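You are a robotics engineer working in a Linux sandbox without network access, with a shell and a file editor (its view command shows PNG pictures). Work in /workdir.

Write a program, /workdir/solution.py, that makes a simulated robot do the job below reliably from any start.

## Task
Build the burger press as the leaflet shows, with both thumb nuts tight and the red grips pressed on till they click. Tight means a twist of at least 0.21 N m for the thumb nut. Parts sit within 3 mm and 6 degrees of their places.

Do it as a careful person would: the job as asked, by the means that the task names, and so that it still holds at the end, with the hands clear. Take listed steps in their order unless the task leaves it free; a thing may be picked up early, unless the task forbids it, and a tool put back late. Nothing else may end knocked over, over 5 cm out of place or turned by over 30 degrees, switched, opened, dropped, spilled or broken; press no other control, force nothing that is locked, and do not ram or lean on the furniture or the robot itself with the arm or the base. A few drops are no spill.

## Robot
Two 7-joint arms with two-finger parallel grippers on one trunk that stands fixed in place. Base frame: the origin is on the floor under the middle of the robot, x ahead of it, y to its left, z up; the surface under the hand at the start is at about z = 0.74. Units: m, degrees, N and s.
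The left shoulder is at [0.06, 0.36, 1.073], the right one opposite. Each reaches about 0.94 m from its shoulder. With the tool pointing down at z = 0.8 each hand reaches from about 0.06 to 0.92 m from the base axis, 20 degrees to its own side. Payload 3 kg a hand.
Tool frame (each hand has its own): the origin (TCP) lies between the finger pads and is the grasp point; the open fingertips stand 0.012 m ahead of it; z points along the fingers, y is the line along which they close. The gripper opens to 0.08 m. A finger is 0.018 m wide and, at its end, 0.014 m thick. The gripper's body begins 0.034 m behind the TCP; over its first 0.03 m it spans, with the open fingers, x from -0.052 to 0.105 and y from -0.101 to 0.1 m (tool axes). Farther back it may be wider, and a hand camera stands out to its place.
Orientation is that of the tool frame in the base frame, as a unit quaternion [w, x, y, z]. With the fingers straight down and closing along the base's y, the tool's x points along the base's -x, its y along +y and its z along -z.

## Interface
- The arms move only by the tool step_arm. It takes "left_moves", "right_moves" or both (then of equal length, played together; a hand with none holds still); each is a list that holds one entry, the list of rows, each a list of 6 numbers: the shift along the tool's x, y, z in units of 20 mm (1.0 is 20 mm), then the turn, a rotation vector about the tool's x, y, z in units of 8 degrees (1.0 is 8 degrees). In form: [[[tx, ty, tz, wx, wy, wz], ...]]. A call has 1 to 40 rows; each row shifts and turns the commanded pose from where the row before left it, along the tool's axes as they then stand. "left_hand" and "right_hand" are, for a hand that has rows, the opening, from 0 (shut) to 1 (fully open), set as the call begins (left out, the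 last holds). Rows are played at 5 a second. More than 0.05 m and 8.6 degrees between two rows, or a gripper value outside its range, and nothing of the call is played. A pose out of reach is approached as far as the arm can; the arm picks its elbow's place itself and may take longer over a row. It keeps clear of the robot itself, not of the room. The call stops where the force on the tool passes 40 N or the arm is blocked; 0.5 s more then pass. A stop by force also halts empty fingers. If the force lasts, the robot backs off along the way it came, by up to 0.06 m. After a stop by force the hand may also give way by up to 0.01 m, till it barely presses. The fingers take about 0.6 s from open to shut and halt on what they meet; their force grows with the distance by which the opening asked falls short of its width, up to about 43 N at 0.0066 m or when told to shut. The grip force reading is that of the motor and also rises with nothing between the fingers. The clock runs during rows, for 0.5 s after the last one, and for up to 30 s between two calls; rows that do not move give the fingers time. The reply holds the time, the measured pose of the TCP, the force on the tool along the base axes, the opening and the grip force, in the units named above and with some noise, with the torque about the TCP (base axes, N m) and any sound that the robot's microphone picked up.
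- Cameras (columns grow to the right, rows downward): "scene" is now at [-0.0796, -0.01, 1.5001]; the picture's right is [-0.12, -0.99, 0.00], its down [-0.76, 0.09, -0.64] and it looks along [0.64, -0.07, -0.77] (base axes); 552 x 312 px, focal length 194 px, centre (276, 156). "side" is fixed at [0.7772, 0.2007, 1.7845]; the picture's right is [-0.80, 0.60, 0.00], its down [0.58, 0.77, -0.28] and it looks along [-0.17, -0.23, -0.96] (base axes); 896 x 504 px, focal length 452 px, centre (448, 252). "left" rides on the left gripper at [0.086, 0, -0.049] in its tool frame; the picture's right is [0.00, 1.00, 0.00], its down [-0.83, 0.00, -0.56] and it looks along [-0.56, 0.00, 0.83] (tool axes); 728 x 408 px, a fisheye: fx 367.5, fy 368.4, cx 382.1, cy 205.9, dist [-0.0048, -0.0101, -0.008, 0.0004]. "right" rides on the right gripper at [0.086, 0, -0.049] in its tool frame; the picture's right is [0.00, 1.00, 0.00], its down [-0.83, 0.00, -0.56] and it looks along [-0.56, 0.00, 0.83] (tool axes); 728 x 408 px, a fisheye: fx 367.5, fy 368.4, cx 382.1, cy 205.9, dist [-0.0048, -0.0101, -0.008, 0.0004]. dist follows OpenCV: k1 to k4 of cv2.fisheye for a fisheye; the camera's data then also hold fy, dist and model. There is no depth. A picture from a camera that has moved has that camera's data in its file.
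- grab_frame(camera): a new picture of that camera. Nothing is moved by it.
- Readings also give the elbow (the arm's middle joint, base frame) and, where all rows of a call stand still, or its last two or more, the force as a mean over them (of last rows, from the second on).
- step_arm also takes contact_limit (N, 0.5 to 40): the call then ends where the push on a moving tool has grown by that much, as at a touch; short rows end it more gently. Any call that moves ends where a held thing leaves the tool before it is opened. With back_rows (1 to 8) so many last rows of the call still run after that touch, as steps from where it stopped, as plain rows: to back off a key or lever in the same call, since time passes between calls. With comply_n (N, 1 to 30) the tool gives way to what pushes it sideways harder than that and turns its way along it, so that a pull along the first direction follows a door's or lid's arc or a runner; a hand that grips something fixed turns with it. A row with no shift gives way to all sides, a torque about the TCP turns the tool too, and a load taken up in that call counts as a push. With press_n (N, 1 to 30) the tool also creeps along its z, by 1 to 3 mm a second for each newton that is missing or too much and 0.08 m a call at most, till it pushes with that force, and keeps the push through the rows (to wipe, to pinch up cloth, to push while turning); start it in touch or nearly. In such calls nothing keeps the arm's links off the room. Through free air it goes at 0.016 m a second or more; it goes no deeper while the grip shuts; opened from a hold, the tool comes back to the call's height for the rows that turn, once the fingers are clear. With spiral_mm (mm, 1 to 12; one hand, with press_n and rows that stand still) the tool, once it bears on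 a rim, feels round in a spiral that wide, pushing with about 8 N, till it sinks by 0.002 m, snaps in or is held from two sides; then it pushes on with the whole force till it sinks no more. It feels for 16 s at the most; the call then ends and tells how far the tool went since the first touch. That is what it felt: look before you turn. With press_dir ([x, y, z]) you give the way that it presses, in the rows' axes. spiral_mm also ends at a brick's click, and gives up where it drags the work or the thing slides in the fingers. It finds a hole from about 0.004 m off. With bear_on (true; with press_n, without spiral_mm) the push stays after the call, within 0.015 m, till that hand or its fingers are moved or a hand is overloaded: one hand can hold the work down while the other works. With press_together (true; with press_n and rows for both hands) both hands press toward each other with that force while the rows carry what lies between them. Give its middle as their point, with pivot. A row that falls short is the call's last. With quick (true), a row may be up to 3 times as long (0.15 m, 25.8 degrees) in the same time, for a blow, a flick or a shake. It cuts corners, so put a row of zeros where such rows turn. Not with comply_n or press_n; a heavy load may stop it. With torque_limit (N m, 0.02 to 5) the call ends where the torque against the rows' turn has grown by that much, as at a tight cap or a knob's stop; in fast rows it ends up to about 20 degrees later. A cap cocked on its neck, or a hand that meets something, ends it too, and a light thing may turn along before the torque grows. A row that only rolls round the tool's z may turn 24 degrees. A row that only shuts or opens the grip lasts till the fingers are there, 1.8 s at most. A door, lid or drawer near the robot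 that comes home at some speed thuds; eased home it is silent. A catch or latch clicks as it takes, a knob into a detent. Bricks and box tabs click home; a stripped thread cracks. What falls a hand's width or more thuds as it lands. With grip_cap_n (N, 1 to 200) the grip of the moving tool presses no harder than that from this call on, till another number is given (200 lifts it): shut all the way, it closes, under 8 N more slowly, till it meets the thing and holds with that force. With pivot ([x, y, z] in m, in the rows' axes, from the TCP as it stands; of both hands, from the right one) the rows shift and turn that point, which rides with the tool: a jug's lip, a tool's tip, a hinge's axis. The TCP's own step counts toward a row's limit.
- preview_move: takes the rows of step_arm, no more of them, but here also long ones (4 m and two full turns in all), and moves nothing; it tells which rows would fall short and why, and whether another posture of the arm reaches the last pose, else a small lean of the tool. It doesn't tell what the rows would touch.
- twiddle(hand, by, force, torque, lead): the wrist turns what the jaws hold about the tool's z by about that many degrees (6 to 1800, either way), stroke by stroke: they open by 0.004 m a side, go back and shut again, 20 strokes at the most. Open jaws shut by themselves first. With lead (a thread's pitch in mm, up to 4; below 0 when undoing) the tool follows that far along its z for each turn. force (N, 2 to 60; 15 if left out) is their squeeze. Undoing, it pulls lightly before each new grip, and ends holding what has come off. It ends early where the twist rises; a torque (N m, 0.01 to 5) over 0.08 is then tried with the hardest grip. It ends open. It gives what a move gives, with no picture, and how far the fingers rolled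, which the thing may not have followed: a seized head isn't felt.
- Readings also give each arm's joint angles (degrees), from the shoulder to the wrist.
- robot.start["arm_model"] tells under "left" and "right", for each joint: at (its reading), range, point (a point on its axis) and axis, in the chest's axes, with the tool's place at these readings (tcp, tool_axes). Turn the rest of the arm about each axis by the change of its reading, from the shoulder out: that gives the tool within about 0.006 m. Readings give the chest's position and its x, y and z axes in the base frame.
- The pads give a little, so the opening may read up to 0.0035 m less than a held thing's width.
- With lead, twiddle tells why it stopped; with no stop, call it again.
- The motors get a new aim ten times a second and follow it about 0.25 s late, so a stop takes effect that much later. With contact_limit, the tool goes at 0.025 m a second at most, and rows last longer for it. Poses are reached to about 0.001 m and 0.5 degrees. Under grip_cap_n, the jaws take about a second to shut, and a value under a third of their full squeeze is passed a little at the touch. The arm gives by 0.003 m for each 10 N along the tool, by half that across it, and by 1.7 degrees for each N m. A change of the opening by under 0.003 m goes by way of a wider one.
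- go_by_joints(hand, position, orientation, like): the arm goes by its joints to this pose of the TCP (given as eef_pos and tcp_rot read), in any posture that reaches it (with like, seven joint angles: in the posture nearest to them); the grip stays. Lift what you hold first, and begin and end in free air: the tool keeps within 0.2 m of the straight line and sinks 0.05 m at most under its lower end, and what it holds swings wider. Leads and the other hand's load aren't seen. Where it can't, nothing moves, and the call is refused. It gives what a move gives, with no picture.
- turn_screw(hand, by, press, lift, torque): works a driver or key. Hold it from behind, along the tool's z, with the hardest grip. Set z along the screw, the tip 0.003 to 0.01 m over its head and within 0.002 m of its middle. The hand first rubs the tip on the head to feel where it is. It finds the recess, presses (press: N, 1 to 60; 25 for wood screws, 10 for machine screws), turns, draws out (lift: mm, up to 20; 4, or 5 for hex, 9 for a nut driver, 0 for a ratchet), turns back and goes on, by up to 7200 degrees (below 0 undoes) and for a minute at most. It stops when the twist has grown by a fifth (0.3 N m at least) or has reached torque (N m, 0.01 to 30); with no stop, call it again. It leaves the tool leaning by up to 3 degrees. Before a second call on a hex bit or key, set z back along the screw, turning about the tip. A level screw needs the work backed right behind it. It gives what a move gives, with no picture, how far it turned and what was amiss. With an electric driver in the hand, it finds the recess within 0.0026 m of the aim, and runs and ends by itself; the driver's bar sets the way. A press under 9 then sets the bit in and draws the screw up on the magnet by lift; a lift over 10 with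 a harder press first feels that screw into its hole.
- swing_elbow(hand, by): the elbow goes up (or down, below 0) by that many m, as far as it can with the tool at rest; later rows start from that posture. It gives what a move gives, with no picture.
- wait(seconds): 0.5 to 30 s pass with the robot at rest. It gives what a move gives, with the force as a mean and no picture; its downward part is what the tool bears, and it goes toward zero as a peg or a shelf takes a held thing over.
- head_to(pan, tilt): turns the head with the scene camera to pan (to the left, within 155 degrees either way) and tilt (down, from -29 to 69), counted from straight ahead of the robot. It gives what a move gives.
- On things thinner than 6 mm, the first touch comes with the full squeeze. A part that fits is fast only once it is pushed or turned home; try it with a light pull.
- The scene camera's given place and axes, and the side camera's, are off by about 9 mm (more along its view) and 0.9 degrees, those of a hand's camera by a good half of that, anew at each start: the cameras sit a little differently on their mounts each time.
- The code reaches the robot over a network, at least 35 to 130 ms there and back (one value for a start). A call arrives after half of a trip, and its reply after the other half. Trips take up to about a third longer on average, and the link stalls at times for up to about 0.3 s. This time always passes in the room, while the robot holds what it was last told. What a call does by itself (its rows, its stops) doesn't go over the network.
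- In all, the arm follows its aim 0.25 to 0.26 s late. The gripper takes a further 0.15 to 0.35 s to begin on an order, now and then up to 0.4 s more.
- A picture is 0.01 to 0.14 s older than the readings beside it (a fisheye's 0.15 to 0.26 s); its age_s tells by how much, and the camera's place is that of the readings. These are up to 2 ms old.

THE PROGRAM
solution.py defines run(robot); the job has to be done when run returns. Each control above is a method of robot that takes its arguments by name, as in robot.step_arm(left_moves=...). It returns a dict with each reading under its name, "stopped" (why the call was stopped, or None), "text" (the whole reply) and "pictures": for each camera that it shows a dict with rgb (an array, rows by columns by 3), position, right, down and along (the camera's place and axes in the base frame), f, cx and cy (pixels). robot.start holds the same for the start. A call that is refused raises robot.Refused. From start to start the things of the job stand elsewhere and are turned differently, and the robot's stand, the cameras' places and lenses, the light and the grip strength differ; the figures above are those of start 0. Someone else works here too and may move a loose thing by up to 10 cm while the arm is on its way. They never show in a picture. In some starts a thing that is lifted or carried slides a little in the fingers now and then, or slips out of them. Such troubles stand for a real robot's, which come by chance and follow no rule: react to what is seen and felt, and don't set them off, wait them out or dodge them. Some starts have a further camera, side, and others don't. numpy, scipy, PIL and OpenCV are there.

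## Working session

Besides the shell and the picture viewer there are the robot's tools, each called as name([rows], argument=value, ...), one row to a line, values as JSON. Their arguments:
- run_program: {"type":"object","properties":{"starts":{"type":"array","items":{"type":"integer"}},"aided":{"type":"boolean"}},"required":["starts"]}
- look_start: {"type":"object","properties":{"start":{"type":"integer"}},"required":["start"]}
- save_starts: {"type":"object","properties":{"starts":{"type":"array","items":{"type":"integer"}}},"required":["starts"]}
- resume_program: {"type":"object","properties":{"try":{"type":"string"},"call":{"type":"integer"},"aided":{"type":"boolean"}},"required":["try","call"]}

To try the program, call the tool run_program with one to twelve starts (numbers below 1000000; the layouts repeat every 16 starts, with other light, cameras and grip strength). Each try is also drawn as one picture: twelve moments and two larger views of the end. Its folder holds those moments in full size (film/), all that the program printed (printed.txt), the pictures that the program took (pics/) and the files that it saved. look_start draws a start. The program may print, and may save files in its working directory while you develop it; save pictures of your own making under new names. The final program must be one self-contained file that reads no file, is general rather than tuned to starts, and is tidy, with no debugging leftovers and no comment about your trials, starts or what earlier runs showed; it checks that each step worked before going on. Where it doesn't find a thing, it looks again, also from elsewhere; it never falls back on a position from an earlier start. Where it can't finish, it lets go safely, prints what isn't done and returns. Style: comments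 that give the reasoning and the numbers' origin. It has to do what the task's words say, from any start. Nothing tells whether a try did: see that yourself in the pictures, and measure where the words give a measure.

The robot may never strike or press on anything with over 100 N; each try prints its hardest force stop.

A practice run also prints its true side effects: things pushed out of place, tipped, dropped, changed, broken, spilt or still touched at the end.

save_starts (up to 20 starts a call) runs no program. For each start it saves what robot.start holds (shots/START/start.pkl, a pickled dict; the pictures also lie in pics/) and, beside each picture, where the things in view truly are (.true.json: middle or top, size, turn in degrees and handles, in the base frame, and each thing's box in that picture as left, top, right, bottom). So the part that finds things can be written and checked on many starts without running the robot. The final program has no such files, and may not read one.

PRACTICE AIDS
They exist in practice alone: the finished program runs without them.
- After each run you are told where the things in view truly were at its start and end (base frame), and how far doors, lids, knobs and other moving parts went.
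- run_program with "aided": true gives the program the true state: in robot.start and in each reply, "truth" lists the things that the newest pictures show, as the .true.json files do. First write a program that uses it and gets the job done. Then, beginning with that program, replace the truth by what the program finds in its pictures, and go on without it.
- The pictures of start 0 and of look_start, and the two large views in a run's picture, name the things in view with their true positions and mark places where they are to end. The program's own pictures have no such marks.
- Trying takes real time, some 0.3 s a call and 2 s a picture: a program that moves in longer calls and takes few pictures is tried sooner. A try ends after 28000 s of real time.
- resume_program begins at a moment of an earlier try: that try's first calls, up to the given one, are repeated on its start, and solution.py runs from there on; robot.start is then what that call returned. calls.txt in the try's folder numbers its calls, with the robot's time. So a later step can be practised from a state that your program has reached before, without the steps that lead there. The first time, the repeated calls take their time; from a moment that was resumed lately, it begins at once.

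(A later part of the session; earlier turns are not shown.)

```bash
cd /workdir; ls; ls runs | tail -20; wc -l src/*.py; cat dev/build.sh
```

```text
dev
pics
runs
shots
solution.py
src
start0
view
014_start59
014_start60
014_start61
014_start62
014_start63
015_start61
016_start61
017_start61
018_start61
019_start61
020_start61
021_start64
021_start65
021_start66
021_start67
021_start68
021_start69
021_start70
021_start71
022_start71
   81 src/a_head.py
  123 src/b_view.py
  293 src/c_shape.py
  143 src/d_table.py
  196 src/e_find.py
  233 src/f_plan.py
  244 src/g_bench.py
  158 src/h_arm.py
  422 src/i_job.py
 1893 total
grab_frame gives NO readings. Camera STATED place has a ~1mm world bias; the TCP READING is true -> camera position = reading + R*nominal, R from camera axes (quaternion only 3 decimals).
Source modules in src/*.py (concatenated alphabetically -> solution.py); dev/data.py loads them + survey data.
Edge fit + refine_mounts accurate to ~0.2-0.3mm. runs/0xx_startS/mount2.pkl = refined mounts. Colour (log R/G, log B/G, log L rel. wood): mat (-.42,.54), neutral (-.13,.25), green(-.23,-.57), red(.3..1,.16), dark L<-.7.
## Pipeline written (src f_plan, g_bench, h_arm, i_job). dev/build.sh "skip=1,troubles=2,until='ring',state='/workdir/runs/X/stateNNNN.pkl'" builds with dev hook (log.txt, vNNN.pkl views, stateNNNN.pkl for resume at call NNNN); no arg = clean build.
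dev/t16.py = offline planner test (bash dev/all.sh t16.py). Leaflet = fitted 60deg plane.
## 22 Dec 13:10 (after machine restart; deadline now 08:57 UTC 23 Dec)
First runs 012 (33, 39) mostly worked. Other person moves the part that the arm approaches (ring by 9 cm); a plunger slipped out 13 cm up. dev/data.py: view(g,run,n), bench(g,run,call), ready(g,s). t11.py = detection test (bash dev/all.sh t11.py).
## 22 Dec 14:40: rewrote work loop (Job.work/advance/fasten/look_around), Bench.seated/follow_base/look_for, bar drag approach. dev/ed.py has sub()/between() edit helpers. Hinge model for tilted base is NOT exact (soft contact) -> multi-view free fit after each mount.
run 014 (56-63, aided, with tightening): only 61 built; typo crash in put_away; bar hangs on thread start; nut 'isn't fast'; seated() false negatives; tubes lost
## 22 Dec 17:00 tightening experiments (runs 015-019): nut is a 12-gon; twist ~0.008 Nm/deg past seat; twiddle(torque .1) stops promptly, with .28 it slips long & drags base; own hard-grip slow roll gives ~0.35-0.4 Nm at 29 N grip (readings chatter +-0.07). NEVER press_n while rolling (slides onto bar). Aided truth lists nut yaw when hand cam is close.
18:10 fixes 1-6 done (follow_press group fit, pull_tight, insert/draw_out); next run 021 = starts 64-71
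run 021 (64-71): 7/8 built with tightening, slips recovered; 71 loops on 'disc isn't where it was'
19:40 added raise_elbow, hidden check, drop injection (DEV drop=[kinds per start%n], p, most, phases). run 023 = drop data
#!/bin/bash
# build.sh            -> clean solution.py ;  build.sh "skip=1,troubles=3" -> with logging hook
cd /workdir; cat src/*.py > solution.py
if [ $# -gt 0 ]; then echo "DEV = dict($1)" >> solution.py; cat dev/hook.py >> solution.py; fi
python3 -m py_compile solution.py && wc -l solution.py; rm -rf __pycache__
```

```bash
cd /workdir; cat dev/hook.py
```

```text
# ======== DEV HOOK
import pickle, time, os, sys, traceback
np.set_printoptions(suppress=True, linewidth=250, precision=4)
_LOG = open('log.txt', 'w'); _N = [0]; _V = [0]; _JOB = []
def log(*a): print(*a, file=_LOG, flush=True)
def r1(x, k=1000): return np.round(np.asarray(x) * k, 1).tolist()
class _Robot:
    def __init__(s, r): s.r = r; s.start = r.start; s.Refused = r.Refused; s.truth = r.start.get('truth')
    def __getattr__(s, name):
        def f(**a):
            _N[0] += 1
            if name == 'twiddle' and DEV.get('skip'): raise _Skip()
            L = getattr(s.r, name)(**a)
            s.truth = L.get('truth', s.truth)
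            if name not in ('grab_frame', 'wait'):
                hs = [h for h in HANDS if h + '_moves' in a or a.get('hand') == h]; h = hs[0]
                extra = [l[:150] for l in L['text'].split('\n') if not l.startswith(('time_s', 'left_', 'right_', 'chest', 'head', 'stops so far', 'truth')) and 'joints allow' not in l]
                ex = ' | '.join(extra).replace('the force on the tool changed by as much as was asked; the commanded pose now lies on the row\'s line, as far along as t', 'TOUCH')
                log(f' #{_N[0]} {L["time_s"]} {h[0]}', len(a[h + '_moves'][0]) if name == 'step_arm' else name, {k: (round(v, 2) if isinstance(v, float) else v) for k, v in a.items() if 'moves' not in k and k not in ('press_dir', 'hand')} or '',
                    L[h + '_eef_pos'], 'F', L[h + '_ft_force'], 'w', L[h + '_grip_width'], 'j', [round(x) for x in L[h + '_joint angles'][3:]], ex[:260])
            return L
        return f
class _Skip(Exception): pass
def _wrap(cls, name, fn):
    old = getattr(cls, name)
    setattr(cls, name, lambda s, *a, **k: fn(old, s, *a, **k))
def _truth(job, t):
    T = job.arms['left'].robot.truth
    if not T: return ''
    K = {'press base':'base','mould disc':'disc','mould ring':'ring','plunger':'plunger','bridge bar':'bar','spacer tube':'tube','palm grip':'grip','thumb nut':'nut'}
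    c = [x for x in T if K.get(x['name']) == t.kind]
    if not c: return ''
    x = min(c, key=lambda x: np.linalg.norm(t.middle - x['centre'])); return f"ERR {r1(t.middle - x['centre'])} tilt {angle_between(t.axis, Z):.1f}/{x['tilt']}"
def _state(job):
    b = job.bench
    return dict(base=b.base.pose if b.base else None, built={tuple(s): t.pose for s, t in b.built.items()}, loose=[(t.kind, t.pose) for t in b.loose],
                arms={h: (a.mount, a.wood, a.load.kind if a.load else None, a.hold) for h, a in job.arms.items()}, tight=[tuple(s) for s in b.fast], doubted=[(t.kind, t.pose) for t in b.doubted], surveys=job.surveys)
def _look(old, s, **k):
    v = old(s, **k); _V[0] += 1; v.n = _V[0]
    d = {x: y for x, y in v.__dict__.items() if x not in ('rgb', 'usable', 'classes')}; d['png'] = cv2.imencode('.png', v.rgb)[1]
    pickle.dump((d, _state(_JOB[0]) if _JOB[0].bench.table else None, s.robot.truth), open(f'v{v.n:03d}.pkl', 'wb'))
    return v
_wrap(Arm, 'look', _look)
def _glide(old, s, goal, *a, **k):
    r = old(s, goal, *a, **k); log('    miss', r1(s.pose[:3, 3] - goal[:3, 3]), r1(turn_between(goal, s.pose), 1)); return r
_wrap(Arm, 'glide', _glide)
def _loose(old, s, part, views):
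    m = part.middle
    try: old(s, part, views)
    finally: log(f'  LOOSE v{views[-1].n}', part.kind, 'moved', r1(part.middle - m), f'cred {credibility(part, views[-1:], neighbours(part, s.bench.things)):.2f}', _truth(s, part))
_wrap(Job, 'check_loose', _loose)
def _hold(old, s, arm, view):
    h = arm.hold; e = Thing(arm.load.kind, np.linalg.inv(h)); r = old(s, arm, view); n = Thing(e.kind, np.linalg.inv(arm.hold))
    log(f'  HOLD v{view.n}', e.kind, 'SLID' if r else '', 'foot by', r1(n.pose[:3, 3] - e.pose[:3, 3]), r1(turn_between(e.pose, n.pose), 1), f'agr {agreement([arm.load], [view]):.2f}', _truth(s, arm.load)); return r
_wrap(Job, 'check_hold', _hold)
def _aim(old, s, arm, seat, spin):
    g = old(s, arm, seat, spin); log('  AIM off seat', r1(g[:3, 3] - s.bench.seat_pose(seat, seat.let_go)[:3, 3])); return g
_wrap(Job, 'aim', _aim)
_lo = Job.lower
def _lower(arm, seat, goal):
    n = _N[0]; r = _lo(arm, seat, goal); log('  LOWER', seat.kind, r, 'calls', _N[0] - n + 3, 'off', r1(arm.load.pose[:3, 3] - goal[:3, 3])); return r
Job.lower = staticmethod(_lower)
def _roll(old, s, d, pace):
    r = old(s, d, pace); log(f'  TWIST {r:.2f} grip', s.reading[s.hand + '_grasp_force']); return r
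_wrap(Arm, 'roll', _roll)
def _seated(old, s, seat, views):
    r = old(s, seat, views); t = Thing(seat.kind, s.seat_pose(seat, seat.rest + .6 * PERCH.get(seat.kind, 0))); c = best_views(t.middle, views); o = [x for x in neighbours(t, s.things) if x is not s.built.get(seat)]
    fit([t], c, o, (0.003, 0.002, 0.001, 0.0005), (0.005, 0.005, 0.005, 5, 5, 5))
    if len(views) < 5 or (r is None) == (seat in s.built): log(f'  SEATED v{views[-1].n}', seat.kind, seat.along, r is not None, r1(to_local(s.seat_pose(seat, seat.rest), t.pose[:3, 3])), f'agr {agreement([t], c, o):.2f}', _truth(_JOB[0], t))
    return r
_wrap(Bench, 'seated', _seated)
def _follow(old, s, views, hiding=(), guesses=()):
    p = s.base.pose; r = old(s, views, hiding, guesses)
    log(f'  {"BASE" if len(views) > 1 else "PRESS"} v{views[-1].n}', r, 'moved', r1(s.base.pose[:3, 3] - p[:3, 3]), r1(turn_between(p, s.base.pose), 1), f'agr {agreement(s.press, best_views(s.base.middle, views), [*s.loose, *hiding]):.2f}', _truth(_JOB[0], s.base)); return r
_wrap(Bench, 'follow_press', _follow)
_LASTV = [None]
def _look2(old, s, **k): _LASTV[0] = old(s, **k); return _LASTV[0]
_wrap(Arm, 'look', _look2)
def _next(old, s, seats):
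    pickle.dump((_state(_JOB[0]), s.table.__dict__), open(f'state{_N[0]:04d}.pkl', 'wb'))
    t0 = time.time(); part, seat, p = old(s, seats)
    log(f'PLAN call {_N[0]}', part.kind, r1(part.middle, 100), seat.along if seat else 'RELAY', p.hand, f'cost {p.cost:.1f} {time.time() - t0:.1f}s', '' if p.hand is None else
        f'tilt {angle_between(-(p.start @ p.hold)[:3, 2], Z):.0f} pitch {np.degrees(np.arctan2(-p.hold[0, 2], -p.hold[2, 2])):.0f} at {r1(p.hold[:3, 3])} open {p.approach.opening:.3f} drag {np.linalg.norm(p.approach.drag):.3f} goal {r1(p.goal[:3, 3], 100)}')
    return part, seat, p
_wrap(Bench, 'plan_next', _next)
def _stock(old, s, views):
    t0 = time.time(); old(s, views); log(f'STOCK v{views[-1].n} missing', s.missing(), f'{time.time() - t0:.0f}s', ' '.join(f'{t.kind[:2]}{t.middle[0]*100:.0f},{t.middle[1]*100:.0f}' + (f'/{angle_between(t.axis, Z):.0f}' if t.axis[2] < .9999 else '') for t in s.things if t not in s.built.values()))
_wrap(Bench, 'take_stock', _stock)
def _fasten(old, s, seat):
    log(f'TIGHTEN call {_N[0]}'); pickle.dump((_state(s), s.bench.table.__dict__), open(f'state{_N[0]:04d}.pkl', 'wb'))
    if DEV.get('skip') and seat.kind == 'nut': s.bench.fast.add(seat)
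    else: old(s, seat)
_wrap(Job, 'fasten', _fasten)
_ti = Trouble.__init__
def _tinit(s, m): log('TROUBLE', m); _ti(s, m)
Trouble.__init__ = _tinit
def _init(old, s, robot): old(s, robot); _JOB.append(s)
_wrap(Job, '__init__', _init)
def _first(old, s):
    if not DEV.get('state'): return old(s)
    st, tb = pickle.load(open(DEV['state'], 'rb')); t = Table.__new__(Table); t.__dict__ = tb; b = s.bench; b.table = t; _N[0] = int(DEV['state'][-8:-4])
    seats = {(x.kind, x.along): x for step in STEPS for x in step}
    b.base = Thing('base', st['base']); b.built = {seats[k[:2]]: Thing(k[0], p) for k, p in st['built'].items()}; b.loose = [Thing(*x) for x in st['loose']]
    for h, a in s.arms.items(): a.mount, a.wood = st['arms'][h][:2]
    b.fast = {seats[k[:2]] for k in st['tight']}; b.doubted = [Thing(*x) for x in st.get('doubted', [])]; s.surveys = st['surveys']
_wrap(Job, 'first_survey', _first)
class _Stop(Exception): pass
_TR = [0]
def _empty(old, s):
    _TR[0] += 1
    if _TR[0] > DEV.get('troubles', 99): raise _Stop()
    old(s)
_wrap(Job, 'empty_hands', _empty)
def _adv(old, s, seats):
    if seats[0].kind == DEV.get('until'): raise _Stop()
    return old(s, seats)
_wrap(Job, 'advance', _adv)
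import random
_START = int(os.getcwd().split('start')[-1]) if 'start' in os.getcwd().split('/')[-1] else 0
_RND = random.Random(_START * 7 + 1); _DROP = [None]; _ND = collections.Counter()
def _pick(old, s, arm, part, plan):
    old(s, arm, part, plan); d = DEV.get('drop')
    if d:
        kinds = d[_START % len(d)].split(); _DROP[0] = None
        if part.kind in kinds and _ND[part.kind] < DEV.get('most', 4) and _RND.random() < DEV.get('p', .7): _DROP[0] = _RND.choice(DEV.get('phases', (1, 1, 1, 2, 3))); _ND[part.kind] += 1
_wrap(Job, 'pick', _pick)
def _fol(old, s, poses, **k):
    if s.load and _DROP[0] is not None:
        across = np.linalg.norm((poses[-1][:3, 3] - s.pose[:3, 3])[:2]) > .02; ph = _DROP[0]
        if ph == 0 or (ph in (1, 3) and across) or (ph == 2 and 'contact_limit' in k):
            _DROP[0] = None; n = len(poses); i = 0 if ph == 2 else _RND.randrange(n) if ph != 1 else max(n - _RND.choice((1, 2, 3, 4)), 0); kind = s.load.kind
            s.load = None
            if i: old(s, poses[:i], **k)
            s.step(rows_of(s.pose, line(s.pose, poses[i]) + poses[i + 1:i + 3]), s.opening + .008); s.call('wait', seconds=2); s.set_fingers(0)
            raise Trouble(f'the {kind} DROPPED phase {ph} row {i}/{n}')
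    return old(s, poses, **k)
_wrap(Arm, 'follow', _fol)
def _search(old, s, views=()):
    old(s, views); T = s.arms['left'].robot.truth
    if s.bench.missing() and DEV.get('drop'): raise _Stop()
_wrap(Job, 'search', _search)
_run = run
def run(robot):
    try: _run(_Robot(robot))
    except _Stop: print('dev stop')
    except Exception: log(traceback.format_exc()); print(traceback.format_exc()[-400:])
    log('END')
```

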